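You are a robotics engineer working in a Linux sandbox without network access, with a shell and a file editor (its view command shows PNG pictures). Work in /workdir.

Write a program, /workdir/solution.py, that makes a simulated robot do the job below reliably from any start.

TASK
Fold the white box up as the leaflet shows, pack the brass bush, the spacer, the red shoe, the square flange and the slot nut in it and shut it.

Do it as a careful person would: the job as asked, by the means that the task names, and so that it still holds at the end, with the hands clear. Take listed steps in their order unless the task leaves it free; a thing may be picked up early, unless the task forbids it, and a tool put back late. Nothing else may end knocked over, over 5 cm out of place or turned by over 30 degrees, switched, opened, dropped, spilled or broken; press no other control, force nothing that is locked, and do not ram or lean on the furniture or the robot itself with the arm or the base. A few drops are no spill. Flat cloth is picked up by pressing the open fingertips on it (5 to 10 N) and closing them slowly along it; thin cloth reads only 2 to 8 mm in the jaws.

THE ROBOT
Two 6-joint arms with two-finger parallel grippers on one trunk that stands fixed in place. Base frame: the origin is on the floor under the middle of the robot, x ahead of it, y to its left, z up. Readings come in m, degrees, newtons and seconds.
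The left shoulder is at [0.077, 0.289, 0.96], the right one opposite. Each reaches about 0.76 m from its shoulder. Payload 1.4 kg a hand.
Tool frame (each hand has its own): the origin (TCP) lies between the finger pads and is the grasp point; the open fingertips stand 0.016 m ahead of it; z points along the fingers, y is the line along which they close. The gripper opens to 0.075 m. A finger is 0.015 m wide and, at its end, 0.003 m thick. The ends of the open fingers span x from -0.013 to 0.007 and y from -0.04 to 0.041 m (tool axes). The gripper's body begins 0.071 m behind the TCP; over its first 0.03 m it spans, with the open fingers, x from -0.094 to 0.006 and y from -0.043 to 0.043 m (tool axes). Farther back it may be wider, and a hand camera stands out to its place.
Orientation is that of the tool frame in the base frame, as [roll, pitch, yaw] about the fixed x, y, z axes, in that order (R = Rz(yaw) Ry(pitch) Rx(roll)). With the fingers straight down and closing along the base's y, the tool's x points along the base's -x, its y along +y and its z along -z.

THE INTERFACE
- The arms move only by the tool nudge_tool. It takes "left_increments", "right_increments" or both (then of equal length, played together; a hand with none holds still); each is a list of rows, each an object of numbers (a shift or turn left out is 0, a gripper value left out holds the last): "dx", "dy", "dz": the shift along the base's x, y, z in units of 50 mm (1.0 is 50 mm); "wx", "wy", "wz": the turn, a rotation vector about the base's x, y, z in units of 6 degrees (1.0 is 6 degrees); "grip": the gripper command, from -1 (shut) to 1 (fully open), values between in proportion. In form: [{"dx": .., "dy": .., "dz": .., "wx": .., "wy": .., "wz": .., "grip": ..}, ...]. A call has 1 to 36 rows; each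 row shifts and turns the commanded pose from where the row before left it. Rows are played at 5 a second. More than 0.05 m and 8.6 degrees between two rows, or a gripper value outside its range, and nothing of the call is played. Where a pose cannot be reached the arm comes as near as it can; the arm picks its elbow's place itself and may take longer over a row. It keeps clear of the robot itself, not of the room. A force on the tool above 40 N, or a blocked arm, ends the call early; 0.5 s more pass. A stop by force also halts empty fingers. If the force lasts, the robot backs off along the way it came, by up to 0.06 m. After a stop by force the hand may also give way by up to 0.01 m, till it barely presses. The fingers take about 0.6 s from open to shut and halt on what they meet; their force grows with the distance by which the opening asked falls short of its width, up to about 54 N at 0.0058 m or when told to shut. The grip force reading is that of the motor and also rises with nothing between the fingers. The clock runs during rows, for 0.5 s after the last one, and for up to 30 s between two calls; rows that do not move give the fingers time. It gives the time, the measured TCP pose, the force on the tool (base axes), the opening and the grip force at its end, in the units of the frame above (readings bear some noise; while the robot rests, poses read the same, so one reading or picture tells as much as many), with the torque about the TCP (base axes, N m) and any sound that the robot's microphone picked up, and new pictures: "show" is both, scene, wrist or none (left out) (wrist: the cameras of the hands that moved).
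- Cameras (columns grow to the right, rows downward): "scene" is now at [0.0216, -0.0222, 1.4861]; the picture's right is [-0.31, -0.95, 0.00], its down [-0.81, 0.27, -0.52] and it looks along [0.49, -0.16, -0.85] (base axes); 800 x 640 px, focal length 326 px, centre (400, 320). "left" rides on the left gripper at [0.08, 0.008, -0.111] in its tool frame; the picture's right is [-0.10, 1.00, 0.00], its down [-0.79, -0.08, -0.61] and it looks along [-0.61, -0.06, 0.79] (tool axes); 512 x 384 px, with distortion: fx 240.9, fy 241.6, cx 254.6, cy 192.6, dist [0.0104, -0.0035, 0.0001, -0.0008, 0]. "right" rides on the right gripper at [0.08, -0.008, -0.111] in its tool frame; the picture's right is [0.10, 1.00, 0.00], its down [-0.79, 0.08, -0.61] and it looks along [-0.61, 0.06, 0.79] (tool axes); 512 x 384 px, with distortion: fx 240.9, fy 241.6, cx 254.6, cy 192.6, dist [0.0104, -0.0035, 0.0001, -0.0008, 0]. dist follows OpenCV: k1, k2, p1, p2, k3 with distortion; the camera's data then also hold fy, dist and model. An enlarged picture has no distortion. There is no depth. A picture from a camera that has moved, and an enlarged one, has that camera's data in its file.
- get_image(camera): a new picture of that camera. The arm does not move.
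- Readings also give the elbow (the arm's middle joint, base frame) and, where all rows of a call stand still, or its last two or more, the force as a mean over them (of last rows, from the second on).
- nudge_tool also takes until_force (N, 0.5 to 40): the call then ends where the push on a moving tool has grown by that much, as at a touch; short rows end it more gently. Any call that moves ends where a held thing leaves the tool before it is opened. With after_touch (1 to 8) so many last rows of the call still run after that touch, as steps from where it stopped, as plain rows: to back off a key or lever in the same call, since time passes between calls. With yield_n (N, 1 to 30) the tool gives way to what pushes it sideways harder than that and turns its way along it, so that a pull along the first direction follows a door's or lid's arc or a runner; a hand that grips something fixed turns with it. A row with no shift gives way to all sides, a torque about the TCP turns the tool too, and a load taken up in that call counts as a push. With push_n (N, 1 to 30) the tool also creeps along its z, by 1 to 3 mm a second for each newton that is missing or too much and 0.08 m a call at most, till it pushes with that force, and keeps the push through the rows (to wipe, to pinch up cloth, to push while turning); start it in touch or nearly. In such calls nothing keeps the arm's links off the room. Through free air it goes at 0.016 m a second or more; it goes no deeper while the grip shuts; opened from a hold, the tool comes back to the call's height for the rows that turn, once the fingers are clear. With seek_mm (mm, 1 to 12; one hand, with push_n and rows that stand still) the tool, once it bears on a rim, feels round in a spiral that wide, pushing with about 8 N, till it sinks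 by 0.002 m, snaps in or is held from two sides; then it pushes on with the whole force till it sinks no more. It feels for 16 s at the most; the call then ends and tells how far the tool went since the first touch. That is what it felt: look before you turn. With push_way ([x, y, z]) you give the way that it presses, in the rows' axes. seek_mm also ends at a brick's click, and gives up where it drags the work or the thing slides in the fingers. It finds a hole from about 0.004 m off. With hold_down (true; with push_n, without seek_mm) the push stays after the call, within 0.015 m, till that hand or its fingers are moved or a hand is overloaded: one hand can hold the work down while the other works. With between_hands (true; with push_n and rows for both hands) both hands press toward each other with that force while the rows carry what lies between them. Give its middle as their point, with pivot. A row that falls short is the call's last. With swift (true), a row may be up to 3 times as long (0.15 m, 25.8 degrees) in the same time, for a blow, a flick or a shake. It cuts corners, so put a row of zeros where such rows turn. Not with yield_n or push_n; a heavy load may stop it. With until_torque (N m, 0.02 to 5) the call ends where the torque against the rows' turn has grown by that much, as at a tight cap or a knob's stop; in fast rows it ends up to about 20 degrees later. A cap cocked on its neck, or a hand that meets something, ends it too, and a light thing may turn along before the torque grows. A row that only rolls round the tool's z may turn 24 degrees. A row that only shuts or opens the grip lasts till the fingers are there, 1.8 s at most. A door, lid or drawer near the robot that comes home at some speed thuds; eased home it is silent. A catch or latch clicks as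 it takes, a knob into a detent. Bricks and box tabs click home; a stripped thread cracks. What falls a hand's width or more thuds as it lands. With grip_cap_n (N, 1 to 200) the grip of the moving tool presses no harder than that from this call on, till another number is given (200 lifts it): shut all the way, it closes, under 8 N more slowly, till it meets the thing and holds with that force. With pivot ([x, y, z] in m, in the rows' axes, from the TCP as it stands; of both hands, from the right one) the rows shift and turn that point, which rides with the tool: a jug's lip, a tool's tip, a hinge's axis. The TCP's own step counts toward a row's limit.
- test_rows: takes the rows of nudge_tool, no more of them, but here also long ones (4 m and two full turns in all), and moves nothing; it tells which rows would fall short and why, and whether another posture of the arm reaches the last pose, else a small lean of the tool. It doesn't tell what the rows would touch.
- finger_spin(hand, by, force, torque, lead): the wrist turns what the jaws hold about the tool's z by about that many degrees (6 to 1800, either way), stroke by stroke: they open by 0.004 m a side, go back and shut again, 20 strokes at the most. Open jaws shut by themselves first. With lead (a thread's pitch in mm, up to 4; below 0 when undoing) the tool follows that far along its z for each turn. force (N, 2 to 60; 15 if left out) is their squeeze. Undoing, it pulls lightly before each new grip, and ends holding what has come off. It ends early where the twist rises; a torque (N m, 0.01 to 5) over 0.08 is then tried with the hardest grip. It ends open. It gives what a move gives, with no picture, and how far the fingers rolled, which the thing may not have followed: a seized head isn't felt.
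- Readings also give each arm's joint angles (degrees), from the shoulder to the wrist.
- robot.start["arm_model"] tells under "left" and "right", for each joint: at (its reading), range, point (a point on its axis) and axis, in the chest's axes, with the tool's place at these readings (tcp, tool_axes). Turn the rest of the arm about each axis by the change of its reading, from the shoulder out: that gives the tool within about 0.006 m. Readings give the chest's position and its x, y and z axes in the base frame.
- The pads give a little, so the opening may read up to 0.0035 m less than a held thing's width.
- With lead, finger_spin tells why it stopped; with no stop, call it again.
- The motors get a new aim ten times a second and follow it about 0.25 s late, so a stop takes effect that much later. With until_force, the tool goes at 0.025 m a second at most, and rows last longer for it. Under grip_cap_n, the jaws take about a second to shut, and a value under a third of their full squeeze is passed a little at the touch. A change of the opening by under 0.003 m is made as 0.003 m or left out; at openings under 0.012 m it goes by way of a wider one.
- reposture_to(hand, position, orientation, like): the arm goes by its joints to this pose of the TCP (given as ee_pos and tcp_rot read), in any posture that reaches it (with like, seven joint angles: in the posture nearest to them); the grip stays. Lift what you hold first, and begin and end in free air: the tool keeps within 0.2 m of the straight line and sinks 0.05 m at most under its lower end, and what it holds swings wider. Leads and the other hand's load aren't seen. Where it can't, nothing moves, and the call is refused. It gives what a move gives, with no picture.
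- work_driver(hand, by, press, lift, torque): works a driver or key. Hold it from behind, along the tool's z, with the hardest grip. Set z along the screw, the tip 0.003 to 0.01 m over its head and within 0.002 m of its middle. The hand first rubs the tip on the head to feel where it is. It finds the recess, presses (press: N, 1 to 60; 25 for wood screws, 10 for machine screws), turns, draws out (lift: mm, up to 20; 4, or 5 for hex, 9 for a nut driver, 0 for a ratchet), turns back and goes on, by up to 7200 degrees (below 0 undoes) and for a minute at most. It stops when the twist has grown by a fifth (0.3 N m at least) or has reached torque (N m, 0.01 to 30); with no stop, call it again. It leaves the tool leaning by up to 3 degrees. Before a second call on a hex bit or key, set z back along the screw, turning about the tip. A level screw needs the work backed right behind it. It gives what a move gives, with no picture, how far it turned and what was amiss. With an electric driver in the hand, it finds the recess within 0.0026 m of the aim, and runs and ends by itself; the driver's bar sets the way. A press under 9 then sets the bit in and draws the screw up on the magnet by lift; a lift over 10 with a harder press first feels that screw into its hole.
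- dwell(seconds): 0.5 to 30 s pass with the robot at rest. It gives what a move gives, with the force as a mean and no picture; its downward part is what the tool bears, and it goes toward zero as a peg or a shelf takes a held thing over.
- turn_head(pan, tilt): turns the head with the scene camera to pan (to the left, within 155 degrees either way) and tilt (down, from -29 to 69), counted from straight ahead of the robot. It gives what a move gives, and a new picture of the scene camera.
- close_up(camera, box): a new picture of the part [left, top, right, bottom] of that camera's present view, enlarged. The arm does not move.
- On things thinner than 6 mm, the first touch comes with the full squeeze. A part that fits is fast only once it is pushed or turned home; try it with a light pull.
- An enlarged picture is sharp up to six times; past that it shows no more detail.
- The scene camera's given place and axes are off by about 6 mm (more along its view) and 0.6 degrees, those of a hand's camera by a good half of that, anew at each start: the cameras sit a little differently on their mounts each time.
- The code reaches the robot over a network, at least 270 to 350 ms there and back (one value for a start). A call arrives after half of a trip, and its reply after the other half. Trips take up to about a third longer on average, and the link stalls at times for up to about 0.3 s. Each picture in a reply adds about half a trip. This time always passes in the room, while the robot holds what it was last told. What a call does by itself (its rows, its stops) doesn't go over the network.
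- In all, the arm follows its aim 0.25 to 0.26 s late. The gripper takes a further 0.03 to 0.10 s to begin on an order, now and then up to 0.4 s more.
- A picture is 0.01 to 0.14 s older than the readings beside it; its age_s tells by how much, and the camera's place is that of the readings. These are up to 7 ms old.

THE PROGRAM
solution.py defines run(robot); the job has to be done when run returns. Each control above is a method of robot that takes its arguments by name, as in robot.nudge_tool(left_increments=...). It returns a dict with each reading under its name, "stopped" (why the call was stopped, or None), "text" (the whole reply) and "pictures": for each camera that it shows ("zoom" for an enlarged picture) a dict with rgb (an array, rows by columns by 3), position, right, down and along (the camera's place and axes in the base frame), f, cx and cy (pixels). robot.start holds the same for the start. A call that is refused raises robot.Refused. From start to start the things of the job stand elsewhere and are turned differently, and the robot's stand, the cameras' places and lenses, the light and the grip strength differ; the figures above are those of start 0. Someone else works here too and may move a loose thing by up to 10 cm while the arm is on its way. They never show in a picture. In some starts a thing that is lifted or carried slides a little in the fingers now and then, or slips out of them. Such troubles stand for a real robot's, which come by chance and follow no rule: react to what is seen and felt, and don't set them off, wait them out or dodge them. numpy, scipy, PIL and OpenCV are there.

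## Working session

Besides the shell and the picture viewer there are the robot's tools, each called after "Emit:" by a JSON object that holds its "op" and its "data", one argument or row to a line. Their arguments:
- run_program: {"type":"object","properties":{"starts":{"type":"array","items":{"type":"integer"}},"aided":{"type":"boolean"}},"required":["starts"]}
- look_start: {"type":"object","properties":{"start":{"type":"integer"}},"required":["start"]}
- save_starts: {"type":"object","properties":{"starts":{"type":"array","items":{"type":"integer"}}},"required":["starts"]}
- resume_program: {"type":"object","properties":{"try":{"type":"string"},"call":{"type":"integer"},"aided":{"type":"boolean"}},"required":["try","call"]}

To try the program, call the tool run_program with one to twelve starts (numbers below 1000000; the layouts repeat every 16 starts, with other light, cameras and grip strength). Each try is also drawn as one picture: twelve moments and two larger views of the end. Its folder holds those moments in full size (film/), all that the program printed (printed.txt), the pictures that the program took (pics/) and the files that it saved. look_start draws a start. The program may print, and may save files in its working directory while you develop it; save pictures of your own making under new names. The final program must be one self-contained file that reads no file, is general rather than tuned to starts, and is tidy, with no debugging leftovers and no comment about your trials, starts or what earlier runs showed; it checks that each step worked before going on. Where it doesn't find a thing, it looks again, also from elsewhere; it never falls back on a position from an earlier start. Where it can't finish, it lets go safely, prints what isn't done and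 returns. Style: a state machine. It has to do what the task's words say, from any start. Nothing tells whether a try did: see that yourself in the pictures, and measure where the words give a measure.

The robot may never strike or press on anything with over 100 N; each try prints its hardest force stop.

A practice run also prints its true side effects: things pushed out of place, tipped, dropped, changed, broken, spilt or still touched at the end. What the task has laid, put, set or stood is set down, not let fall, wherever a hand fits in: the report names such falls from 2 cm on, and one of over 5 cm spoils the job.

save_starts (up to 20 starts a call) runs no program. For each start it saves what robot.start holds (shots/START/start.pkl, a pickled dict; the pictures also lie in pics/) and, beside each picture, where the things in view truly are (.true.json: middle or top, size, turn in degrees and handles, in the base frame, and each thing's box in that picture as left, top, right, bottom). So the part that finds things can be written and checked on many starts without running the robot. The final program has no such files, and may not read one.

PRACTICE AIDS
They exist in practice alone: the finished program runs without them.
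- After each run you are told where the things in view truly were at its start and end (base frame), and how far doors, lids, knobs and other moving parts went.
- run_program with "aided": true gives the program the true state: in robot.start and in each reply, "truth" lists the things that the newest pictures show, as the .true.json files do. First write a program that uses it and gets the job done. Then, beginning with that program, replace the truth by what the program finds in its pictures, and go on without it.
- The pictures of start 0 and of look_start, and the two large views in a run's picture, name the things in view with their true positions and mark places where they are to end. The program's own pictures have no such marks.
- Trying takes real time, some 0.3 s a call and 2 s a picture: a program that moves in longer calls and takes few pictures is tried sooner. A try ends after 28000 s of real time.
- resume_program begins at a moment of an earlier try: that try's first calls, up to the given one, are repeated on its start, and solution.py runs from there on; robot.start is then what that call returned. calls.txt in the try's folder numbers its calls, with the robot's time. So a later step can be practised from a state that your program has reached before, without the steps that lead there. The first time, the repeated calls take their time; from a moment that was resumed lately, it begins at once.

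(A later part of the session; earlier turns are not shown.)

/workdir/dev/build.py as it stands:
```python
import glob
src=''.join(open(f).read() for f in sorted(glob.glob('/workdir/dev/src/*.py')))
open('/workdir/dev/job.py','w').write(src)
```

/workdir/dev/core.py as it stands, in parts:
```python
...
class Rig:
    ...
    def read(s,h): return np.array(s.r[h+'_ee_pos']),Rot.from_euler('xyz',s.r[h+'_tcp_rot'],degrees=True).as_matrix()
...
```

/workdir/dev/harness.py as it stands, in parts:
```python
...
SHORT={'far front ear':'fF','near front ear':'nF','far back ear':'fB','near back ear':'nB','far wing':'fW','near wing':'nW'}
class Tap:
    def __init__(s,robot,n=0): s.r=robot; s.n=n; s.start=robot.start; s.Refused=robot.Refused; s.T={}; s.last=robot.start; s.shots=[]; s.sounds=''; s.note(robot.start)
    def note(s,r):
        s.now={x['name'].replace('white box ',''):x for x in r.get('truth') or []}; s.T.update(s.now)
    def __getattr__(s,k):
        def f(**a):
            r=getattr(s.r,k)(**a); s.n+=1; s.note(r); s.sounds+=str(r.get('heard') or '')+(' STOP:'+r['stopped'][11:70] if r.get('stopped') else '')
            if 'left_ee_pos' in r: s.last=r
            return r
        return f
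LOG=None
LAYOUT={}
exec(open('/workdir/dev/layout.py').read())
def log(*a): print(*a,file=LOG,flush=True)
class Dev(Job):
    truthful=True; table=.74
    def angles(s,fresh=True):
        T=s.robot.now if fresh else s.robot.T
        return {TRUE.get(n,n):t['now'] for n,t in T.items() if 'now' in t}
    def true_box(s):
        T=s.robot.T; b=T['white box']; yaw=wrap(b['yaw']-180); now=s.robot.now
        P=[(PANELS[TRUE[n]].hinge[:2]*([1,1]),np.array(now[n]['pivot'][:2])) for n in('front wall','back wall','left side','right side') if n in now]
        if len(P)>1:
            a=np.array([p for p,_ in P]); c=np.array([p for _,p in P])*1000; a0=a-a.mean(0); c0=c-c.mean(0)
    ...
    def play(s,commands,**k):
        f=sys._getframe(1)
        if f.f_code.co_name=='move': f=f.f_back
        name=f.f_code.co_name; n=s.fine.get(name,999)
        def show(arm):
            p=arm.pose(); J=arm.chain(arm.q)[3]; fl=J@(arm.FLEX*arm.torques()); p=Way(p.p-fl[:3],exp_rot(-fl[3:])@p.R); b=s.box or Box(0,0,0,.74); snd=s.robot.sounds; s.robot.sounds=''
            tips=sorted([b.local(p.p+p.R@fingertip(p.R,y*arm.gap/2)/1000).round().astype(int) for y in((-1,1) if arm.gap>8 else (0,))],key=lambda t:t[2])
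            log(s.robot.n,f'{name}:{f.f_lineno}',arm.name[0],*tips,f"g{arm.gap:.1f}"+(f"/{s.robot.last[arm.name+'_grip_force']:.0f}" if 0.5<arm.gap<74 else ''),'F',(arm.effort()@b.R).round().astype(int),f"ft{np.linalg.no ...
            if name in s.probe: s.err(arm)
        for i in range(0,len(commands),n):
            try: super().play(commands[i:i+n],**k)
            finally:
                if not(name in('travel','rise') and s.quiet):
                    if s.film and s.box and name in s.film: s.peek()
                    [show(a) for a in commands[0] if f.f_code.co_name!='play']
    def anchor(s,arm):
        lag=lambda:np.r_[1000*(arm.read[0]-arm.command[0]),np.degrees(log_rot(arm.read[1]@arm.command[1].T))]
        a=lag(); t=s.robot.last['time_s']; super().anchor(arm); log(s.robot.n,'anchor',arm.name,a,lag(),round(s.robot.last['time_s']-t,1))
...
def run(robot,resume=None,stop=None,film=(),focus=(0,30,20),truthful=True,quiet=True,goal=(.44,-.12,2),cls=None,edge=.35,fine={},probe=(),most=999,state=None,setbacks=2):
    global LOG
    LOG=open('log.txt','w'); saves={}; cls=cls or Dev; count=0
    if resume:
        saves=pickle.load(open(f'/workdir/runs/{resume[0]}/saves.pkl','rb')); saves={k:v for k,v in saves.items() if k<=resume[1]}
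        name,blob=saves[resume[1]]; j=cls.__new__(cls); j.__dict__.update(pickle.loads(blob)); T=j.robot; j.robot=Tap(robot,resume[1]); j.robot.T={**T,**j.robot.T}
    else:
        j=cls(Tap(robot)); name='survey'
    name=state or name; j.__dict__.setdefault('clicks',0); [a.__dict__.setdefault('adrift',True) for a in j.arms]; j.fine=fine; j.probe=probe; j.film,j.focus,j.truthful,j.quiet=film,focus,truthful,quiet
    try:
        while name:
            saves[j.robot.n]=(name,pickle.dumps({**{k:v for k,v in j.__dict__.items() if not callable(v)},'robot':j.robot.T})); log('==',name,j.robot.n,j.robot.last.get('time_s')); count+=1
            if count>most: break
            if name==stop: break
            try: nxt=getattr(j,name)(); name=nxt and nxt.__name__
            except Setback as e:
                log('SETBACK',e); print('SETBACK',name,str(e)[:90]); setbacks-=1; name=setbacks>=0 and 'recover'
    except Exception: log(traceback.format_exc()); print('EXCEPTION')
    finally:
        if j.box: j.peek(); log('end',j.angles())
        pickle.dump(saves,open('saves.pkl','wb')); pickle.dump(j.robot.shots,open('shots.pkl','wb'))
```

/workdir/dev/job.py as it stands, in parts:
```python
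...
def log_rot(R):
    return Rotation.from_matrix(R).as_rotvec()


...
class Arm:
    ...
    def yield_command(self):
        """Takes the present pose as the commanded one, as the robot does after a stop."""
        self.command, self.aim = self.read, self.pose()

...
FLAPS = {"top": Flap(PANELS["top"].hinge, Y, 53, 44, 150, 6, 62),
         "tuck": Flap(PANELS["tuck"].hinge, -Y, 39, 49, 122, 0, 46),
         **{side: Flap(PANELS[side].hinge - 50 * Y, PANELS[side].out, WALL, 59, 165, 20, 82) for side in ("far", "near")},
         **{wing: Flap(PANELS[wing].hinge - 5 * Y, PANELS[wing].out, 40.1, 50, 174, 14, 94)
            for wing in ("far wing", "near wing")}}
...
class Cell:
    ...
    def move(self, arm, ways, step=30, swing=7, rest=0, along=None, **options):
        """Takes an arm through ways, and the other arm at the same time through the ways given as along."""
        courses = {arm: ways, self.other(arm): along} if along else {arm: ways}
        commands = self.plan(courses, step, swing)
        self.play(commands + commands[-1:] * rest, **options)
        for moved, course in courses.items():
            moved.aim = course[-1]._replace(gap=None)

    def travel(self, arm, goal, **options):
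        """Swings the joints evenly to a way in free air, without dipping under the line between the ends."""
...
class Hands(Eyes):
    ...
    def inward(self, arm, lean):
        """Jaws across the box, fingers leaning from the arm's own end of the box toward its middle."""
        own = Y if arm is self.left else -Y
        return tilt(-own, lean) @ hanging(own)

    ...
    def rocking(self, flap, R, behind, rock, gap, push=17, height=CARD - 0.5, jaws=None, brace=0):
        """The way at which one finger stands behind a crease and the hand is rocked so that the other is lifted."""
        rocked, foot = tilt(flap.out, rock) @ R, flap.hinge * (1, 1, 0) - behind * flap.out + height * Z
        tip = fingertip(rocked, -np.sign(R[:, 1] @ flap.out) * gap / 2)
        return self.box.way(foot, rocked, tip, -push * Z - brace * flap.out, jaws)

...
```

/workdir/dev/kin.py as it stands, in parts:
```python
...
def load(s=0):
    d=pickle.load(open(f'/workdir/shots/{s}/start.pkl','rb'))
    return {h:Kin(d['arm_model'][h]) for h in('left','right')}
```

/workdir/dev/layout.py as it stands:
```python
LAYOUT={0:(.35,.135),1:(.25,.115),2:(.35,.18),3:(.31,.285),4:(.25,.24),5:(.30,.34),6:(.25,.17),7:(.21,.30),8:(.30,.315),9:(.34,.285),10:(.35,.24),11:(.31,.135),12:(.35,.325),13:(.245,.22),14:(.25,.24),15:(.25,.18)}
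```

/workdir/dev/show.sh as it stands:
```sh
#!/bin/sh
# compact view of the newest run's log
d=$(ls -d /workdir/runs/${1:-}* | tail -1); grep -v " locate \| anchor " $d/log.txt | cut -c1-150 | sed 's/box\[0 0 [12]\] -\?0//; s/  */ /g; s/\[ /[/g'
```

Emit:
{"op": "resume_program", "data": {
  "try": "083_start7",
  "call": 192,
  "aided": true
}}

```text
start 7: the program ran to its end; ended at 575 s after 66 calls; force stops 0; side effects: sample box is still touched; picture: runs/084_start7/film.png
truly, at the start (base frame, m): white box middle [0.342, -0.155, 0.741], turned -166.0 degrees; brass bush middle [0.438, 0.231, 0.75], turned -85.0 degrees; white box inside top [0.343, -0.157, 0.743], turned -166.0 degrees; spacer middle [0.276, 0.083, 0.748], turned -139.0 degrees; red shoe middle [0.55, 0.161, 0.749], turned -103.0 degrees; square flange middle [0.328, 0.235, 0.748], turned -97.0 degrees; slot nut middle [0.357, 0.159, 0.75], turned -176.0 degrees; white box right front ear middle [0.209, -0.077, 0.741], turned to -0.0 degrees (shut 90.0, open 0.0); white box front wall middle [0.317, -0.052, 0.741], turned to -0.0 degrees (shut 90.0, open 0.0); white box wall top middle [0.311, -0.025, 0.741], turned to -0.0 degrees (shut 90.0, open 0.0); white box inner wall middle [0.304, 0.002, 0.741], turned to 0.0 degrees (shut 90.0, open 0.0); spring collet middle [0.409, 0.404, 0.762], turned 0.0 degrees; white box right side middle [0.234, -0.181, 0.741], turned to 0.0 degrees (shut 90.0, open 0.0); twist drill middle [0.509, 0.404, 0.802], turned 0.0 degrees; white box left front ear middle [0.425, -0.025, 0.741], turned to -0.0 degrees (shut 90.0, open 0.0); spring collet middle [0.409, 0.459, 0.762], turned 0.0 degrees
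truly, at the end (base frame, m): white box middle [0.373, -0.118, 0.741], turned -174.0 degrees; brass bush middle [0.438, 0.231, 0.75], turned -85.0 degrees; white box inside top [0.373, -0.12, 0.743], turned -174.0 degrees; spacer middle [0.417, 0.135, 0.748], turned -95.0 degrees; red shoe middle [0.55, 0.161, 0.749], turned -103.0 degrees; square flange middle [0.328, 0.235, 0.748], turned -97.0 degrees; slot nut middle [0.357, 0.159, 0.75], turned -176.0 degrees; white box front wall middle [0.362, -0.012, 0.742], turned to 0.0 degrees (shut 90.0, open 0.0); white box wall top middle [0.358, 0.015, 0.742], turned to -0.0 degrees (shut 90.0, open 0.0); white box inner wall middle [0.355, 0.043, 0.742], turned to -0.0 degrees (shut 90.0, open 0.0); white box right front ear middle [0.251, -0.023, 0.742], turned to 0.1 degrees (shut 90.0, open 0.0); white box left front ear middle [0.47, 0.001, 0.75], turned to 0.1 degrees (shut 90.0, open 0.0); white box right side middle [0.263, -0.13, 0.742], turned to 0.1 degrees (shut 90.0, open 0.0); white box left side middle [0.482, -0.106, 0.75], turned to 21.0 degrees (shut 90.0, open 0.0); white box left back ear middle [0.493, -0.211, 0.75], turned to 0.2 degrees (shut 90.0, open 0.0); box leaflet middle [0.68, -0.148, 0.873], turned -91.0 degrees
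truly, parts that move: white box right front ear turns from 90 (shut) to 0 (open) degrees: -0 at the start, -0 to 0.1 on the way, 0.1 at the end; white box front wall turns from 90 (shut) to 0 (open) degrees: -0 at the start, -0 to 0.1 on the way, 0 at the end; white box wall top turns from 90 (shut) to 0 (open) degrees: -0 at the start, -0 to -0 on the way, -0 at the end; white box inner wall turns from 90 (shut) to 0 (open) degrees: 0 at the start, 0 to 0 on the way, -0 at the end; white box right side turns from 90 (shut) to 0 (open) degrees: 0 at the start, 0 to 0.2 on the way, 0.1 at the end; white box left front ear turns from 90 (shut) to 0 (open) degrees: -0 at the start, -0 to 0.1 on the way, 0.1 at the end; white box right lid wing turns from 90 (shut) to 0 (open) degrees: 0 at the start, 0 to 0.2 on the way, 0.2 at the end; white box lid flap turns from 90 (shut) to 0 (open) degrees: 0 at the start, 0 to 0.2 on the way, 0.2 at the end
SETBACK fold_sides the far does not stay bent
```

```bash
cd /workdir; dev/show.sh | head -70
```

```text
== fold_sides 192 440.3
195 hold:765 l [-4 67 2] g0.0 F [1 0 -21] ft27 
198 curl:822 r [148 -53 -2] [73 -53 0] g75.0 F [3 0 -17] ft17 
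199 curl:827 r [148 -53 -2] [73 -55 1] g74.4 F [3 1 -18] ft20 
200 curl:835 r [139 -51 -2] [80 -53 0] g59.2/4 F [-1 1 -20] ft21 box[2 -1 1] 1 
201 curl:846 r [84 -52 2] [127 -52 24] g48.6/0 F [-5 0 -15] ft16 box[2 -1 1] 1 far=7 
202 curl:852 r [75 -51 60] [143 -50 91] g74.6 F [0 1 -1] ft3 box[2 -1 1] 1 
205 curl:822 r [147 -53 -1] [72 -53 1] g74.6 F [3 0 -17] ft16 
206 curl:835 r [137 -51 -1] [75 -51 1] g61.8/12 F [-1 1 -20] ft18 
207 curl:846 r [86 -51 7] [124 -51 38] g49.6/6 F [-10 -1 -12] ft13 far=54 
208 curl:852 r [161 -40 98] [202 -40 161] g75.0 F [-145 -46 84] ft2 box[-2 -2 1] -1 far=21 
211 sweep:867 r [154 -39 59] [227 -38 76] g75.0 F [-6 8 -40] ft4 
212 sweep:868 r [47 -41 74] [121 -41 86] g75.0 F [-4 15 -68] ft3 
213 sweep:870 r [21 -53 66] [96 -54 71] g75.0 F [-9 15 -87] ft1 
214 sweep:871 r [115 -39 97] [188 -39 114] g75.0 F [-4 11 -51] ft4 
218 sweep:867 r [153 -40 60] [226 -39 77] g75.0 F [-5 8 -41] ft1 
219 sweep:868 r [48 -43 74] [122 -43 86] g75.0 F [-4 16 -69] ft5 
220 sweep:870 r [19 -55 64] [94 -55 69] g75.0 F [-9 15 -86] ft0 
221 sweep:871 r [113 -39 96] [186 -38 113] g75.0 F [-4 10 -49] ft4 
225 sweep:867 r [152 -41 60] [225 -40 77] g75.0 F [-5 8 -41] ft3 
226 sweep:868 r [47 -42 74] [121 -42 86] g75.0 F [-4 15 -68] ft3 
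227 sweep:870 r [19 -54 66] [94 -55 71] g75.0 F [-9 16 -88] ft3 
228 sweep:871 r [112 -40 97] [185 -40 114] g75.0 F [-4 11 -49] ft5 
232 sweep:867 r [152 -39 59] [225 -39 76] g75.0 F [-6 8 -39] ft4 
233 sweep:868 r [48 -42 74] [122 -42 86] g75.0 F [-4 15 -69] ft2 
234 sweep:870 r [20 -53 66] [95 -54 72] g75.0 F [-9 15 -88] ft1 
235 sweep:871 r [113 -40 95] [186 -40 112] g75.0 F [-4 10 -48] ft4 
239 sweep:867 r [152 -40 59] [225 -39 76] g75.0 F [-6 8 -40] ft3 
240 sweep:868 r [47 -42 74] [121 -42 86] g75.0 F [-4 15 -68] ft3 
241 sweep:870 r [21 -54 67] [96 -55 72] g75.0 F [-9 16 -90] ft2 
242 sweep:871 r [113 -40 96] [186 -39 113] g75.0 F [-4 10 -48] ft5 
246 sweep:867 r [152 -40 60] [225 -39 76] g75.0 F [-6 8 -40] ft1 
247 sweep:868 r [48 -42 75] [122 -42 87] g75.0 F [-3 16 -70] ft3 
248 sweep:870 r [20 -54 65] [95 -55 71] g75.0 F [-9 15 -87] ft1 
249 sweep:871 r [112 -41 95] [185 -41 112] g75.0 F [-4 10 -47] ft5 
253 sweep:867 r [152 -39 61] [225 -38 77] g75.0 F [-5 8 -41] ft2 
254 sweep:868 r [47 -41 74] [121 -41 86] g75.0 F [-4 15 -68] ft2 
255 sweep:870 r [20 -53 65] [95 -54 70] g75.0 F [-9 15 -87] ft1 
256 sweep:871 r [114 -40 96] [187 -40 113] g75.0 F [-4 11 -50] ft5 
SETBACK the far does not stay bent
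end {'front': 0.0, 'top': -0.0, 'inner': -0.0, 'near front ear': 0.1, 'far front ear': 0.1, 'near': 0.1, 'far': 21.0, 'far back ear': 0.2}
```

```bash
cd /workdir; head -5 runs/084_start7/calls.txt | cut -c1-300; grep -n -E "^ *20[6-9]" runs/084_start7/calls.txt | cut -c1-700
```

```text
1 3.2 s nudge_tool
2 7.2 s nudge_tool
3 8.8 s turn_head
4 9.3 s close_up
5 12.7 s nudge_tool
206:206 473.3 s nudge_tool
207:207 475.8 s nudge_tool
208:208 478.7 s nudge_tool
209:209 481.2 s nudge_tool
```

```bash
cd /workdir; python3 - <<'E'
p='dev/harness.py'; s=open(p).read()
s=s.replace("""            if 'left_ee_pos' in r: s.last=r
""","""            if 'left_ee_pos' in r: s.last=r
            odd=[x for x in r if x not in KNOWN and not x.startswith(('left_','right_')) and r[x]] 
            if odd: s.sounds+=' KEYS:'+str({x:str(r[x])[:200] for x in odd})
            s.calls.append((k,a,r['text']))
""").replace("s.shots=[];","s.shots=[]; s.calls=[];")
s=s.replace("class Tap:","KNOWN={'time_s','stopped','text','pictures','truth','heard','chest position','chest axes','head pan, tilt'}\nclass Tap:")
s=s.replace("pickle.dump(j.robot.shots,open('shots.pkl','wb'))","pickle.dump(j.robot.shots,open('shots.pkl','wb')); pickle.dump(j.robot.calls,open('calls.pkl','wb'))")
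s=s.replace("                    [show(a) for a in commands[0] if f.f_code.co_name!='play']\n","""                    [show(a) for a in commands[0] if f.f_code.co_name!='play']
            if any(np.linalg.norm(a.read[0]-a.command[0])>.07 for a in commands[0]): raise RuntimeError('lost command')
""")
open(p,'w').write(s)
E
```

```text
(no output)
```

Emit:
{"op": "resume_program", "data": {
  "try": "083_start7",
  "call": 192,
  "aided": true
}}

```text
start 7: the program ran to its end; ended at 476 s after 16 calls; force stops 0; side effects: sample box is still touched; sample box left side is still touched; picture: runs/085_start7/film.png
truly, at the start (base frame, m): white box middle [0.342, -0.155, 0.741], turned -166.0 degrees; brass bush middle [0.438, 0.231, 0.75], turned -85.0 degrees; white box inside top [0.343, -0.157, 0.743], turned -166.0 degrees; spacer middle [0.276, 0.083, 0.748], turned -139.0 degrees; red shoe middle [0.55, 0.161, 0.749], turned -103.0 degrees; square flange middle [0.328, 0.235, 0.748], turned -97.0 degrees; slot nut middle [0.357, 0.159, 0.75], turned -176.0 degrees; white box right front ear middle [0.209, -0.077, 0.741], turned to -0.0 degrees (shut 90.0, open 0.0); white box front wall middle [0.317, -0.052, 0.741], turned to -0.0 degrees (shut 90.0, open 0.0); white box wall top middle [0.311, -0.025, 0.741], turned to -0.0 degrees (shut 90.0, open 0.0); white box inner wall middle [0.304, 0.002, 0.741], turned to 0.0 degrees (shut 90.0, open 0.0); spring collet middle [0.409, 0.404, 0.762], turned 0.0 degrees; white box right side middle [0.234, -0.181, 0.741], turned to 0.0 degrees (shut 90.0, open 0.0); twist drill middle [0.509, 0.404, 0.802], turned 0.0 degrees; white box left front ear middle [0.425, -0.025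, 0.741], turned to -0.0 degrees (shut 90.0, open 0.0); spring collet middle [0.409, 0.459, 0.762], turned 0.0 degrees
truly, at the end (base frame, m): white box middle [0.374, -0.116, 0.741], turned -174.0 degrees; brass bush middle [0.438, 0.231, 0.75], turned -85.0 degrees; white box inside top [0.374, -0.118, 0.743], turned -174.0 degrees; spacer middle [0.417, 0.135, 0.748], turned -95.0 degrees; red shoe middle [0.55, 0.161, 0.749], turned -103.0 degrees; square flange middle [0.328, 0.235, 0.748], turned -97.0 degrees; slot nut middle [0.357, 0.159, 0.75], turned -176.0 degrees; white box front wall middle [0.362, -0.011, 0.742], turned to 0.1 degrees (shut 90.0, open 0.0); white box left back ear middle [0.483, -0.21, 0.763], turned to 0.1 degrees (shut 90.0, open 0.0); white box left side middle [0.471, -0.105, 0.763], turned to 62.6 degrees (shut 90.0, open 0.0); white box wall top middle [0.359, 0.017, 0.742], turned to -0.0 degrees (shut 90.0, open 0.0); white box inner wall middle [0.356, 0.044, 0.742], turned to -0.0 degrees (shut 90.0, open 0.0); white box left front ear middle [0.459, 0.002, 0.763], turned to 0.1 degrees (shut 90.0, open 0.0); white box back wall middle [0.386, -0.222, 0.742], turned to 0.1 degrees (shut 90.0, open 0.0); white box right front ear middle [0.251, -0.022, 0.742], turned to 0.1 degrees (shut 90.0, open 0.0); white box right side middle [0.263, -0.129, 0.742], turned to 0.1 degrees (shut 90.0, open 0.0)
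truly, parts that move: white box right front ear turns from 90 (shut) to 0 (open) degrees: -0 at the start, -0 to 0.1 on the way, 0.1 at the end; white box front wall turns from 90 (shut) to 0 (open) degrees: -0 at the start, -0 to 0.1 on the way, 0.1 at the end; white box wall top turns from 90 (shut) to 0 (open) degrees: -0 at the start, -0 to -0 on the way, -0 at the end; white box inner wall turns from 90 (shut) to 0 (open) degrees: 0 at the start, 0 to 0 on the way, -0 at the end; white box right side turns from 90 (shut) to 0 (open) degrees: 0 at the start, 0 to 0.1 on the way, 0.1 at the end; white box left front ear turns from 90 (shut) to 0 (open) degrees: -0 at the start, -0 to 0.1 on the way, 0.1 at the end; white box right lid wing turns from 90 (shut) to 0 (open) degrees: 0.2 at the start, 0.2 to 0.2 on the way, 0.2 at the end; white box lid flap turns from 90 (shut) to 0 (open) degrees: 0.2 at the start, 0.2 to 0.2 on the way, 0.2 at the end
EXCEPTION
```

```bash
cd /workdir; dev/show.sh | head -14; python3 - <<'E'
import pickle,glob
C=pickle.load(open(sorted(glob.glob('runs/*'))[-1]+'/calls.pkl','rb'))
for k,a,t in C[14:16]:
    print(k,{x:y for x,y in a.items() if 'incr' not in x})
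    for r in a.get('right_increments',[]): print('  ',[round(v,2) for v in r.values()])
    print(t[:1500])
E
```

```text
== fold_sides 192 440.3
195 hold:765 l [-3 67 2] g0.0 F [1 0 -20] ft26 KEYS:{"left joints allow a turn about the tool's z of": '[90.0, -150.0]'} KEYS:{"left joints al
198 curl:822 r [148 -51 -2] [73 -51 0] g75.0 F [2 0 -18] ft16 KEYS:{"right joints allow a turn about the tool's z of": '[200.0, -30.0]'} KE
199 curl:827 r [148 -52 -2] [73 -52 0] g74.8 F [2 0 -16] ft18 KEYS:{"right joints allow a turn about the tool's z of": '[210.0, -30.0]'} 
200 curl:835 r [139 -51 -1] [80 -51 1] g59.2/1 F [-1 1 -20] ft20 KEYS:{"right joints allow a turn about the tool's z of": '[200.0, -30.0]'} 
201 curl:846 r [87 -51 3] [134 -51 27] g52.0/6 F [-7 -1 -14] ft14 far=33 KEYS:{"right joints allow a turn about the tool's z of": '[200.0, -40
202 curl:852 r [77 -50 60] [145 -50 91] g75.0 F [-1 0 1] ft3 far=11 KEYS:{"right joints allow a turn about the tool's z of": '[200.0, -30.0]'} 
205 curl:822 r [147 -53 -1] [72 -54 1] g75.0 F [2 1 -18] ft14 KEYS:{"right joints allow a turn about the tool's z of": '[200.0, -30.0]'} KE
206 curl:835 r [137 -50 -1] [77 -51 1] g60.8/10 F [-1 1 -21] ft20 KEYS:{"right joints allow a turn about the tool's z of": '[210.0, -30.0]'}
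207 curl:846 r [86 -51 8] [121 -51 40] g48.0/7 F [-10 -1 -12] ft15 far=63 KEYS:{"right joints allow a turn about the tool's z of": '[200.0, -40
Traceback (most recent call last):
 File "/workdir/dev/harness.py", line 114, in run
 try: nxt=getattr(j,name)(); name=nxt and nxt.__name__
 ~~~~~~~~~~~~~~~^^
nudge_tool {'grip_cap_n': 12}
   [-0.37, -0.05, 0.03, 0.02, -0.36, -0.14, 0.37]
   [-0.23, -0.03, -0.01, 0.07, -0.6, -0.08, 0.36]
   [-0.23, -0.03, -0.04, 0.08, -0.61, -0.06, 0.34]
   [-0.22, -0.03, -0.07, 0.09, -0.63, -0.05, 0.32]
   [-0.2, -0.02, -0.1, 0.1, -0.65, -0.03, 0.29]
   [-0.17, -0.02, -0.12, 0.1, -0.67, -0.01, 0.26]
   [-0.14, -0.01, -0.14, 0.11, -0.71, 0.0, 0.23]
   [0.0, 0.0, 0.0, 0.0, 0.0, 0.0, 0.23]
time_s: 475.4
left_ee_pos: [0.3537, -0.0435, 0.7588]
left_tcp_rot: [-177.4, 43.6, 100.3]
left_ft_force: [-1.9, 4.9, 25.8]
left_torque: [-0.08, 0.01, -0.05]
left_finger_gap: 0.0
left_grip_force: 36.4
left_joint angles: [42.3, 38.8, 0.0, 116.0, -10.5, 63.0, -29.6]
left_elbow: [0.1967, 0.1749, 1.166]
right_ee_pos: [0.4574, -0.1635, 0.7625]
right_tcp_rot: [-139.2, 23.4, -67.7]
right_ft_force: [9.7, 1.8, 11.3]
right_torque: [0.03, -0.11, 0.06]
right_finger_gap: 0.048
right_grip_force: 6.9
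right_joint angles: [16.0, 32.7, 0.0, 137.5, -31.8, 68.3, -79.1]
right_elbow: [0.2159, -0.2551, 1.1819]
right joints allow a turn about the tool's z of: [200.0, -40.0]
chest position: [-0.0004, 0.0002, 0.96]
chest axes: [[1.0, 0.0, 0.0003], [0.0, 1.0, -0.0002], [-0.0003, 0.0002, 1.0]]
head pan, tilt: [-14.0, 58.9]
close_up {'camera': 'scene', 'box': [303.39947112432753, 286.35173672676376, 477.9818268763838, 426.01762132840884]}
4.58 times; it has an f, cx and cy of its own
```

```bash
cd /workdir; sed -i "s/odd=\[x for x in r if x not in KNOWN and not x.startswith(('left_','right_')) and r\[x\]\]/odd=[x for x in r if x not in KNOWN and not x.startswith(('left_','right_')) and 'allow' not in x and r[x]]/; s/>.07 for a in commands\[0\])/>s.lost for a in commands[0])/; s/truthful=True; table=.74/truthful=True; table=.74; lost=.12/" dev/harness.py
cat > dev/exp.py <<'E'
import sys; sys.path.insert(0,'/workdir/dev')
import harness; from harness import *
class Exp(Dev):
    lost=1
    def lagtest(s):
        arm=s.right; flap=FLAPS['far']; R=s.inward(arm,20)
        lag=lambda:(round(1000*np.linalg.norm(arm.read[0]-arm.command[0])),round(np.degrees(np.linalg.norm(log_rot(arm.read[1]@arm.command[1].T))),1))
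        w=lambda rock,push,brace=0,h=2.3: s.rocking(flap,R,40,rock,60,push,h,60,brace)
        s.travel(arm,w(10,0,0,60))
        for rock,push,brace in ((25,17,0),(30,17,0),(35,17,0),(35,17,2),(35,17,4),(40,17,4),(40,20,5)):
            s.move(arm,[w(10,0,0,10),w(10,4),w(10,push),w(rock,push,brace)],rest=2); a=lag()
            s.move(arm,[w(10,4),w(10,0,0,40)],rest=2); log('LAG',rock,push,brace,a,lag()); arm.yield_command(); s.anchor(arm); s.travel(arm,w(10,0,0,60))
E
cat > solution.py <<'E'
import sys; sys.path.insert(0,'/workdir/dev')
import harness,exp
def run(robot): harness.run(robot,resume=('083_start7',192),most=1,setbacks=0,cls=exp.Exp,state='lagtest')
E
```

```text
(no output)
```

Emit:
{"op": "resume_program", "data": {
  "try": "083_start7",
  "call": 192,
  "aided": true
}}

```text
start 7: the program ran to its end; ended at 501 s after 30 calls; force stops 0; side effects: none; picture: runs/086_start7/film.png
truly, at the start (base frame, m): white box middle [0.342, -0.155, 0.741], turned -166.0 degrees; brass bush middle [0.438, 0.231, 0.75], turned -85.0 degrees; white box inside top [0.343, -0.157, 0.743], turned -166.0 degrees; spacer middle [0.276, 0.083, 0.748], turned -139.0 degrees; red shoe middle [0.55, 0.161, 0.749], turned -103.0 degrees; square flange middle [0.328, 0.235, 0.748], turned -97.0 degrees; slot nut middle [0.357, 0.159, 0.75], turned -176.0 degrees; white box right front ear middle [0.209, -0.077, 0.741], turned to -0.0 degrees (shut 90.0, open 0.0); white box front wall middle [0.317, -0.052, 0.741], turned to -0.0 degrees (shut 90.0, open 0.0); white box wall top middle [0.311, -0.025, 0.741], turned to -0.0 degrees (shut 90.0, open 0.0); white box inner wall middle [0.304, 0.002, 0.741], turned to 0.0 degrees (shut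 90.0, open 0.0); spring collet middle [0.409, 0.404, 0.762], turned 0.0 degrees; white box right side middle [0.234, -0.181, 0.741], turned to 0.0 degrees (shut 90.0, open 0.0); twist drill middle [0.509, 0.404, 0.802], turned 0.0 degrees; white box left front ear middle [0.425, -0.025, 0.741], turned to -0.0 degrees (shut 90.0, open 0.0); spring collet middle [0.409, 0.459, 0.762], turned 0.0 degrees
truly, at the end (base frame, m): white box middle [0.373, -0.115, 0.741], turned -174.0 degrees; brass bush middle [0.438, 0.231, 0.75], turned -85.0 degrees; white box inside top [0.374, -0.116, 0.743], turned -174.0 degrees; spacer middle [0.417, 0.135, 0.748], turned -95.0 degrees; red shoe middle [0.55, 0.161, 0.749], turned -103.0 degrees; square flange middle [0.328, 0.235, 0.748], turned -97.0 degrees; slot nut middle [0.357, 0.159, 0.75], turned -176.0 degrees; white box left side middle [0.484, -0.102, 0.742], turned to 0.2 degrees (shut 90.0, open 0.0); white box left back ear middle [0.495, -0.207, 0.742], turned to 0.2 degrees (shut 90.0, open 0.0); white box back wall middle [0.385, -0.22, 0.742], turned to 0.1 degrees (shut 90.0, open 0.0); white box left lid wing middle [0.497, -0.313, 0.742], turned to 0.2 degrees (shut 90.0, open 0.0); white box left front ear middle [0.472, 0.004, 0.742], turned to 0.0 degrees (shut 90.0, open 0.0); white box lid middle [0.397, -0.321, 0.742], turned to -0.1 degrees (shut 90.0, open 0.0); white box front wall middle [0.362, -0.009, 0.742], turned to 0.0 degrees (shut 90.0, open 0.0); white box right side middle [0.263, -0.127, 0.742], turned to 0.1 degrees (shut 90.0, open 0.0); white box right back ear middle [0.275, -0.232, 0.742], turned to 0.1 degrees (shut 90.0, open 0.0)
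truly, parts that move: white box right front ear turns from 90 (shut) to 0 (open) degrees: -0 at the start, -0 to -0 on the way, -0 at the end; white box front wall turns from 90 (shut) to 0 (open) degrees: -0 at the start, -0 to -0 on the way, 0 at the end; white box wall top turns from 90 (shut) to 0 (open) degrees: -0 at the start, -0 to -0 on the way, -0 at the end; white box inner wall turns from 90 (shut) to 0 (open) degrees: 0 at the start, 0 to 0 on the way, 0 at the end; white box right side turns from 90 (shut) to 0 (open) degrees: 0 at the start, 0 to 0.1 on the way, 0.1 at the end; white box left front ear turns from 90 (shut) to 0 (open) degrees: -0 at the start, -0 to 0.1 on the way, 0 at the end; white box right lid wing turns from 90 (shut) to 0 (open) degrees: 0.2 at the start, 0.2 to 0.2 on the way, 0.2 at the end; white box lid flap turns from 90 (shut) to 0 (open) degrees: 0.2 at the start, 0.2 to 0.2 on the way, 0.2 at the end
```

```bash
cd /workdir; dev/show.sh | head -40
```

```text
== lagtest 192 440.3
194 lagtest:11 r [47 -51 2] [101 -50 27] g59.2/0 F [2 0 -18] ft21 
195 lagtest:12 r [47 -51 40] [106 -51 50] g60.0/0 F [0 0 -1] ft2 
LAG 25 17 0 (35, np.float64(7.1)) (1, np.float64(0.4))
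198 lagtest:11 r [45 -52 2] [96 -52 31] g59.2/0 F [3 1 -20] ft26 
199 lagtest:12 r [46 -51 37] [105 -51 47] g60.0/0 F [-1 0 4] ft1 
LAG 30 17 0 (39, np.float64(8.2)) (2, np.float64(0.5))
202 lagtest:11 r [44 -50 1] [93 -51 34] g59.2/0 F [3 0 -20] ft27 
203 lagtest:12 r [46 -51 38] [105 -51 48] g60.0/0 F [-1 0 4] ft1 
LAG 35 17 0 (44, np.float64(9.5)) (2, np.float64(0.4))
206 lagtest:11 r [45 -51 2] [93 -51 35] g59.0/0 F [2 1 -22] ft24 
207 lagtest:12 r [47 -51 39] [106 -51 49] g60.0/0 F [-1 0 3] ft1 
LAG 35 17 2 (54, np.float64(11.9)) (1, np.float64(0.3))
210 lagtest:11 r [44 -52 0] [92 -53 33] g58.8/0 F [-2 1 -19] ft25 
211 lagtest:12 r [46 -50 36] [105 -51 47] g60.0/0 F [-1 -1 6] ft2 
LAG 35 17 4 (62, np.float64(13.6)) (3, np.float64(0.2))
214 lagtest:11 r [44 -51 0] [89 -51 38] g58.8/0 F [0 1 -23] ft29 
215 lagtest:12 r [48 -50 38] [107 -51 48] g60.0/0 F [0 0 2] ft1 
LAG 40 17 4 (66, np.float64(14.4)) (2, np.float64(0.5))
218 lagtest:11 r [45 -51 1] [90 -52 39] g58.4/0 F [1 1 -29] ft36 
219 lagtest:12 r [46 -51 37] [105 -51 48] g60.0/0 F [-1 0 4] ft3 
LAG 40 20 5 (80, np.float64(17.6)) (2, np.float64(0.3))
end {'far': 0.2, 'far back ear': 0.2, 'back': 0.1, 'far wing': 0.2, 'far front ear': 0.0, 'lid': -0.1, 'front': 0.0, 'near': 0.1, 'near back ear': 0.1
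```

```bash
cd /workdir; cat > solution.py <<'E'
import sys; sys.path.insert(0,'/workdir/dev')
import harness
def run(robot): harness.run(robot,resume=('083_start7',192),most=1,setbacks=0)
E
sed -i 's/lost=.12/lost=.095/' dev/harness.py
```

```text
(no output)
```

Emit:
{"op": "resume_program", "data": {
  "try": "083_start7",
  "call": 192,
  "aided": true
}}

```text
start 7: the program ran to its end; ended at 586 s after 74 calls; force stops 0; side effects: none; picture: runs/087_start7/film.png
truly, at the start (base frame, m): white box middle [0.342, -0.155, 0.741], turned -166.0 degrees; brass bush middle [0.438, 0.231, 0.75], turned -85.0 degrees; white box inside top [0.343, -0.157, 0.743], turned -166.0 degrees; spacer middle [0.276, 0.083, 0.748], turned -139.0 degrees; red shoe middle [0.55, 0.161, 0.749], turned -103.0 degrees; square flange middle [0.328, 0.235, 0.748], turned -97.0 degrees; slot nut middle [0.357, 0.159, 0.75], turned -176.0 degrees; white box right front ear middle [0.209, -0.077, 0.741], turned to -0.0 degrees (shut 90.0, open 0.0); white box front wall middle [0.317, -0.052, 0.741], turned to -0.0 degrees (shut 90.0, open 0.0); white box wall top middle [0.311, -0.025, 0.741], turned to -0.0 degrees (shut 90.0, open 0.0); white box inner wall middle [0.304, 0.002, 0.741], turned to 0.0 degrees (shut 90.0, open 0.0); spring collet middle [0.409, 0.404, 0.762], turned 0.0 degrees; white box right side middle [0.234, -0.181, 0.741], turned to 0.0 degrees (shut 90.0, open 0.0); twist drill middle [0.509, 0.404, 0.802], turned 0.0 degrees; white box left front ear middle [0.425, -0.025, 0.741], turned to -0.0 degrees (shut 90.0, open 0.0); spring collet middle [0.409, 0.459, 0.762], turned 0.0 degrees
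truly, at the end (base frame, m): white box middle [0.392, -0.114, 0.742], turned -164.0 degrees; brass bush middle [0.438, 0.231, 0.75], turned -85.0 degrees; white box inside top [0.393, -0.115, 0.743], turned -164.0 degrees; spacer middle [0.417, 0.135, 0.748], turned -95.0 degrees; red shoe middle [0.55, 0.161, 0.749], turned -103.0 degrees; square flange middle [0.328, 0.235, 0.748], turned -97.0 degrees; slot nut middle [0.357, 0.159, 0.75], turned -176.0 degrees; white box right back ear middle [0.321, -0.238, 0.766], turned to -39.8 degrees (shut 90.0, open 0.0); white box right side middle [0.309, -0.138, 0.766], turned to 90.6 degrees (shut 90.0, open 0.0); white box front wall middle [0.362, -0.012, 0.742], turned to 0.8 degrees (shut 90.0, open 0.0); white box wall top middle [0.354, 0.015, 0.742], turned to 0.1 degrees (shut 90.0, open 0.0); white box right front ear middle [0.263, -0.047, 0.766], turned to -39.8 degrees (shut 90.0, open 0.0); white box inner wall middle [0.346, 0.041, 0.743], turned to -0.0 degrees (shut 90.0, open 0.0); white box left front ear middle [0.464, 0.013, 0.766], turned to -38.0 degrees (shut 90.0, open 0.0); white box back wall middle [0.422, -0.215, 0.742], turned to 0.0 degrees (shut 90.0, open 0.0); white box left side middle [0.475, -0.089, 0.766], turned to 88.8 degrees (shut 90.0, open 0.0)
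truly, parts that move: white box right front ear turns from 90 (shut) to 0 (open) degrees: -0 at the start, -78.8 to 1.4 on the way, -39.8 at the end; white box front wall turns from 90 (shut) to 0 (open) degrees: -0 at the start, -0 to 1 on the way, 0.8 at the end; white box wall top turns from 90 (shut) to 0 (open) degrees: -0 at the start, -0 to 0.1 on the way, 0.1 at the end; white box inner wall turns from 90 (shut) to 0 (open) degrees: 0 at the start, 0 to 0 on the way, -0 at the end; white box right side turns from 90 (shut) to 0 (open) degrees: 0 at the start, 0 to 161.5 on the way, 90.6 at the end; white box left front ear turns from 90 (shut) to 0 (open) degrees: -0 at the start, -77.5 to 0.1 on the way, -38 at the end; white box right lid wing turns from 90 (shut) to 0 (open) degrees: 0.2 at the start, 0.2 to 0.2 on the way, 0.2 at the end; white box lid flap turns from 90 (shut) to 0 (open) degrees: 0.2 at the start, 0.2 to 0.2 on the way, 0.2 at the end
```

```bash
cd /workdir; dev/show.sh | head -50
```

```text
== fold_sides 192 440.3
195 hold:765 l [-3 67 2] g0.0 F [1 0 -20] ft26 
198 curl:822 r [148 -52 -1] [73 -53 0] g74.8 F [2 0 -17] ft17 
199 curl:827 r [148 -52 -2] [74 -54 1] g74.4 F [2 1 -18] ft19 
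200 curl:835 r [139 -51 -2] [81 -52 0] g58.8/3 F [-2 1 -20] ft20 box[2 -1 1] 1 
201 curl:846 r [84 -53 2] [128 -52 23] g48.2/0 F [-5 0 -16] ft16 box[2 -1 1] 1 far=6 
202 curl:852 r [75 -50 60] [143 -50 91] g75.0 F [0 0 0] ft2 box[2 -1 1] 1 
205 curl:822 r [147 -52 -1] [72 -53 1] g75.0 F [2 0 -16] ft16 
206 curl:835 r [137 -51 0] [76 -51 1] g61.2/12 F [-1 1 -20] ft19 
207 curl:846 r [87 -52 6] [124 -52 37] g48.8/6 F [-12 -2 -9] ft14 far=52 
208 curl:852 r [73 -49 60] [133 -49 105] g74.8 F [-2 -1 3] ft1 box[-3 -1 1] -1 far=23 
211 sweep:867 r [143 -51 6] [69 -51 16] g74.8 F [0 2 -5] ft4 
212 sweep:868 r [63 -52 21] [-11 -52 29] g74.8 F [-5 2 -10] ft9 box[-3 -2 1] -2 far=137 fB=-4 fF=-4 nF=1 
213 sweep:870 r [59 -52 15] [-15 -52 23] g74.8 F [-11 1 -21] ft23 box[-3 -2 1] -2 fB=-27 far=147 fF=-27 
214 sweep:871 r [103 -50 42] [29 -50 52] g74.8 F [0 1 -3] ft4 box[-3 -2 1] -2 far=80 fB=-14 fF=-14 
218 sweep:867 r [143 -49 5] [69 -50 15] g74.8 F [0 1 -5] ft4 
219 sweep:868 r [53 -52 23] [-21 -52 33] g74.8 F [-4 2 -10] ft11 box[-2 -2 1] -1 front=1 fB=-26 far=146 fF=-26 
220 sweep:870 r [49 -52 13] [-25 -52 24] g74.8 F [-9 1 -20] ft20 box[-2 -2 1] -1 fB=-78 fF=-78 far=161 
221 sweep:871 r [103 -49 41] [29 -49 52] g74.8 F [0 1 -3] ft5 box[-2 -2 1] -1 far=90 fB=-38 fF=-38 
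227 curl:822 r [-148 -53 -1] [-73 -54 1] g74.8 F [-3 1 -18] ft10 
228 curl:827 r [-150 -54 -2] [-76 -55 1] g74.2 F [-2 4 -30] ft18 
229 curl:835 r [-137 -54 -2] [-86 -55 0] g50.2/1 F [3 6 -39] ft28 
230 curl:846 r [-94 -56 4] [-135 -55 25] g46.0/8 F [4 2 -21] ft20 near=28 
231 curl:852 r [-81 -49 59] [-149 -49 90] g74.8 F [0 0 -1] ft2 near=9 
234 curl:822 r [-146 -52 -1] [-71 -52 1] g74.8 F [-3 0 -15] ft13 
235 curl:835 r [-131 -52 -1] [-75 -53 1] g56.2/8 F [1 3 -28] ft26 
239 curl:846 r [-84 -53 3] [-116 -53 31] g42.8/0 F [0 0 1] ft1 near=25 STOP:row 8 (right hand): the held thing left the tool; the comma KEYS:{'
240 curl:852 r [-73 -50 55] [-131 -50 102] g74.4 F [2 -1 4] ft2 
244 sweep:867 r [-143 -49 3] [-69 -49 13] g74.4 F [1 2 -6] ft2 
245 sweep:868 r [-75 -55 14] [0 -56 18] g74.8 F [6 0 -3] ft8 box[11 1 1] 5 near=91 
246 sweep:870 r [-64 -64 4] [10 -62 11] g74.8 F [8 0 -7] ft7 box[19 2 1] 9 near=85 
247 sweep:871 r [-101 -51 38] [-28 -51 48] g74.4 F [-1 -1 5] ft3 box[19 2 2] 10 near=48 
251 sweep:867 r [-142 -51 3] [-68 -52 13] g74.4 F [1 2 -6] ft1 
252 sweep:868 r [-60 -52 17] [15 -52 26] g74.8 F [5 1 -7] ft9 box[8 0 1] 3 near=135 nB=-1 nF=-1 
253 sweep:870 r [-58 -51 15] [16 -51 23] g74.8 F [11 2 -26] ft26 box[8 0 1] 3 near=145 nB=-23 nF=-23 
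254 sweep:871 r [-101 -52 38] [-27 -52 48] g74.4 F [0 0 2] ft3 box[8 0 1] 3 near=78 nB=-10 nF=-10 
258 sweep:867 r [-142 -50 2] [-69 -50 13] g74.4 F [0 0 -2] ft2 
259 sweep:868 r [-44 -50 22] [30 -51 33] g74.2 F [5 4 -23] ft22 nB=-44 nF=-44 near=152 
260 sweep:870 r [-42 -50 15] [31 -51 27] g74.4 F [9 1 -24] ft23 nB=-79 nF=-79 near=162 
261 sweep:871 r [-101 -49 37] [-27 -49 47] g74.4 F [-1 -2 6] ft3 near=91 nB=-40 nF=-40 
== inspect 265 584.9
end {'near back ear': -39.8, 'near': 90.6, 'front': 0.8, 'top': 0.1, 'near front ear': -39.8, 'inner': -0.0, 'far front ear': -38.0, 'back': 0.0, 'far
```

```bash
cd /workdir; grep -n "^239" runs/087_start7/log.txt; python3 - <<'E'
import pickle,glob
C=pickle.load(open(sorted(glob.glob('runs/*'))[-1]+'/calls.pkl','rb'))
for i,(k,a,t) in enumerate(C):
    n=193+i
    if n in(227,228,229,230,235,236,237,238,239,240,245):
        L=[l for l in t.split('\n') if not l.startswith(('chest','head','time')) and 'torque' not in l and 'elbow' not in l and 'allow' not in l and 'tcp_rot' not in l]
        print(n,k,list(a),' | '.join(L)[:700])
import sys; sys.path.insert(0,'dev')
st=pickle.load(open('shots/7/start.pkl','rb')); print(st['arm_model']['right']['range'])
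E
```

```text
35:239 curl:846 r [-84 -53   3] [-116  -53   31] g42.8/0 F [0 0 1] ft1  near=25  STOP:row 8 (right hand): the held thing left the tool; the comma KEYS:{'stopped in row 8 (right hand)': 'the held thing left the tool; the commanded pose is now the measured one'} STOP:row 1 (right hand): the held thing left the tool; the comma KEYS:{'stopped in row 1 (right hand)': 'the held thing left the tool; the commanded pose is now the measured one'} 
227 nudge_tool ['right_increments'] left_ee_pos: [0.3536, -0.0463, 0.7591] | left_ft_force: [-0.9, 0.8, 20.3] | left_finger_gap: 0.0 | left_grip_force: 37.7 | left_joint angles: [42.5, 39.0, 0.0, 116.0, -11.4, 62.5, -29.6] | right_ee_pos: [0.2507, -0.1849, 0.7578] | right_ft_force: [2.3, 0.9, 9.5] | right_finger_gap: 0.0748 | right_grip_force: 0.9 | right_joint angles: [21.4, 12.4, 0.0, 151.7, 7.5, 63.7, -66.1]
228 nudge_tool ['right_increments'] left_ee_pos: [0.3536, -0.0463, 0.7591] | left_ft_force: [-1.5, 0.9, 21.0] | left_finger_gap: 0.0 | left_grip_force: 37.4 | left_joint angles: [42.5, 39.0, 0.0, 116.0, -11.4, 62.6, -29.6] | right_ee_pos: [0.247, -0.186, 0.7564] | right_ft_force: [4.2, -1.6, 17.0] | right_finger_gap: 0.0742 | right_grip_force: 0.1 | right_joint angles: [21.9, 11.4, 0.0, 153.8, 4.7, 64.4, -64.7]
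229 nudge_tool ['right_increments', 'grip_cap_n'] left_ee_pos: [0.3536, -0.0465, 0.7591] | left_ft_force: [0.4, 0.1, 18.9] | left_mean force: [-0.39, -0.55, 18.99] | left_finger_gap: 0.0 | left_grip_force: 37.4 | left_joint angles: [42.5, 39.0, 0.0, 116.0, -11.5, 62.5, -29.6] | right_ee_pos: [0.2513, -0.1852, 0.7556] | right_ft_force: [-2.4, -2.3, 27.9] | right_mean force: [-1.28, -3.32, 27.99] | right_finger_gap: 0.0502 | right_grip_force: 0.9 | right_joint angles: [22.3, 11.7, 0.0, 153.8, 3.5, 65.1, -64.7]
230 nudge_tool ['right_increments', 'grip_cap_n'] left_ee_pos: [0.3537, -0.0466, 0.7591] | left_ft_force: [0.0, 0.8, 19.4] | left_finger_gap: 0.0 | left_grip_force: 37.2 | left_joint angles: [42.5, 39.0, 0.0, 116.0, -11.5, 62.5, -29.6] | right_ee_pos: [0.2668, -0.1839, 0.7706] | right_ft_force: [-7.4, 0.5, 18.2] | right_finger_gap: 0.046 | right_grip_force: 7.7 | right_joint angles: [16.0, 32.0, 0.0, 122.1, 45.0, 57.3, -72.4]
235 nudge_tool ['right_increments', 'grip_cap_n'] left_ee_pos: [0.3538, -0.0466, 0.7591] | left_ft_force: [0.3, 0.0, 19.2] | left_mean force: [-0.01, -0.28, 18.9] | left_finger_gap: 0.0 | left_grip_force: 36.9 | left_joint angles: [42.5, 39.0, 0.0, 116.0, -11.5, 62.6, -29.6] | right_ee_pos: [0.2579, -0.183, 0.7567] | right_ft_force: [-5.3, -1.2, 25.1] | right_mean force: [-5.73, -1.9, 24.5] | right_finger_gap: 0.0562 | right_grip_force: 8.0 | right_joint angles: [21.7, 13.1, 0.0, 151.2, 5.8, 64.5, -65.0]
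236 nudge_tool ['right_increments', 'grip_cap_n'] left_ee_pos: [0.3577, -0.053, 0.7653] | left_ft_force: [-1.3, 0.3, 3.3] | left_finger_gap: 0.0 | left_grip_force: 36.9 | left_joint angles: [42.4, 38.8, 0.0, 115.9, -13.2, 61.7, -29.6] | right_ee_pos: [0.2737, -0.1813, 0.7805] | right_ft_force: [-0.8, -0.1, 0.0] | right_finger_gap: 0.0428 | right_grip_force: 0.1 | right_joint angles: [14.0, 47.0, 0.0, 102.8, 68.1, 54.0, -76.0] | stopped in row 8 (right hand): the held thing left the tool; the commanded pose is now the measured one
237 nudge_tool ['left_increments'] left_ee_pos: [0.3593, -0.0542, 0.7669] | left_ft_force: [0.7, 1.8, 1.2] | left_finger_gap: 0.0 | left_grip_force: 37.8 | left_joint angles: [42.4, 38.7, 0.0, 116.0, -13.7, 61.6, -29.7] | right_ee_pos: [0.2765, -0.1806, 0.7779] | right_ft_force: [-0.1, -0.6, -0.1] | right_finger_gap: 0.0428 | right_grip_force: 0.0 | right_joint angles: [14.0, 47.0, 0.0, 102.8, 67.1, 54.0, -76.0] | stopped in row 1 (right hand): the held thing left the tool; the commanded pose is now the measured one
238 nudge_tool ['right_increments'] left_ee_pos: [0.3592, -0.0541, 0.7668] | left_ft_force: [-0.8, 0.1, 0.8] | left_mean force: [-0.32, 0.37, 0.72] | left_finger_gap: 0.0 | left_grip_force: 37.1 | left_joint angles: [42.4, 38.7, 0.0, 116.0, -13.7, 61.6, -29.7] | right_ee_pos: [0.2765, -0.1806, 0.7779] | right_ft_force: [-0.3, -0.2, 0.2] | right_mean force: [0.18, 0.14, -0.06] | right_finger_gap: 0.0428 | right_grip_force: 0.1 | right_joint angles: [14.0, 47.0, 0.0, 102.8, 67.1, 54.0, -76.0]
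239 nudge_tool ['left_increments'] left_ee_pos: [0.3554, -0.0472, 0.7593] | left_ft_force: [-1.5, 0.0, 20.0] | left_finger_gap: 0.0 | left_grip_force: 37.1 | left_joint angles: [42.4, 39.2, 0.0, 115.7, -11.4, 62.5, -29.9] | right_ee_pos: [0.2765, -0.1807, 0.7779] | right_ft_force: [0.8, -0.4, -0.6] | right_finger_gap: 0.0428 | right_grip_force: 0.1 | right_joint angles: [14.0, 47.0, 0.0, 102.8, 67.1, 54.0, -76.0]
240 nudge_tool ['right_increments', 'grip_cap_n'] left_ee_pos: [0.3551, -0.0471, 0.7591] | left_ft_force: [-1.2, -0.4, 19.9] | left_finger_gap: 0.0 | left_grip_force: 37.2 | left_joint angles: [42.4, 39.2, 0.0, 115.7, -11.4, 62.4, -29.9] | right_ee_pos: [0.275, -0.1785, 0.8404] | right_ft_force: [1.2, -0.8, -2.0] | right_finger_gap: 0.0744 | right_grip_force: 0.1 | right_joint angles: [14.0, 35.7, 0.0, 104.0, 74.6, 53.0, -75.8]
245 nudge_tool ['right_increments'] left_ee_pos: [0.359, -0.0467, 0.7592] | left_ft_force: [0.6, -0.8, 18.8] | left_finger_gap: 0.0 | left_grip_force: 37.1 | left_joint angles: [42.3, 39.2, 0.0, 115.8, -12.0, 63.4, -30.0] | right_ee_pos: [0.3327, -0.1813, 0.7751] | right_ft_force: [-6.8, -1.6, 3.2] | right_finger_gap: 0.0748 | right_grip_force: 2.5 | right_joint angles: [16.4, 19.0, 0.0, 135.1, 15.7, 63.6, -70.9]
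[[-148.0, 173.0], [-88.0, 118.0], [0.0, 0.0], [2.0, 175.0], [-88.0, 88.0], [2.0, 178.0], [-118.0, 118.0]]
```

```bash
cd /workdir; python3 - <<'E'
import pickle,cv2,numpy as np
S=pickle.load(open('runs/083_start0/shots.pkl','rb'))
P=[s for s in S if s['kind']=='parts']; print([s['n'] for s in P])
I=[cv2.resize(s['cam']['rgb'][210:420,150:400,::-1],None,fx=1.7,fy=1.7,interpolation=cv2.INTER_CUBIC) for s in P[:5]+P[-1:]]
cv2.imwrite('tmp/l.png',np.vstack([np.hstack(I[:3]),np.hstack(I[3:])]))
E
```

```text
[20, 34, 48, 62, 76, 84, 97, 110, 118, 146, 198, 222, 296, 370, 444, 518]
```

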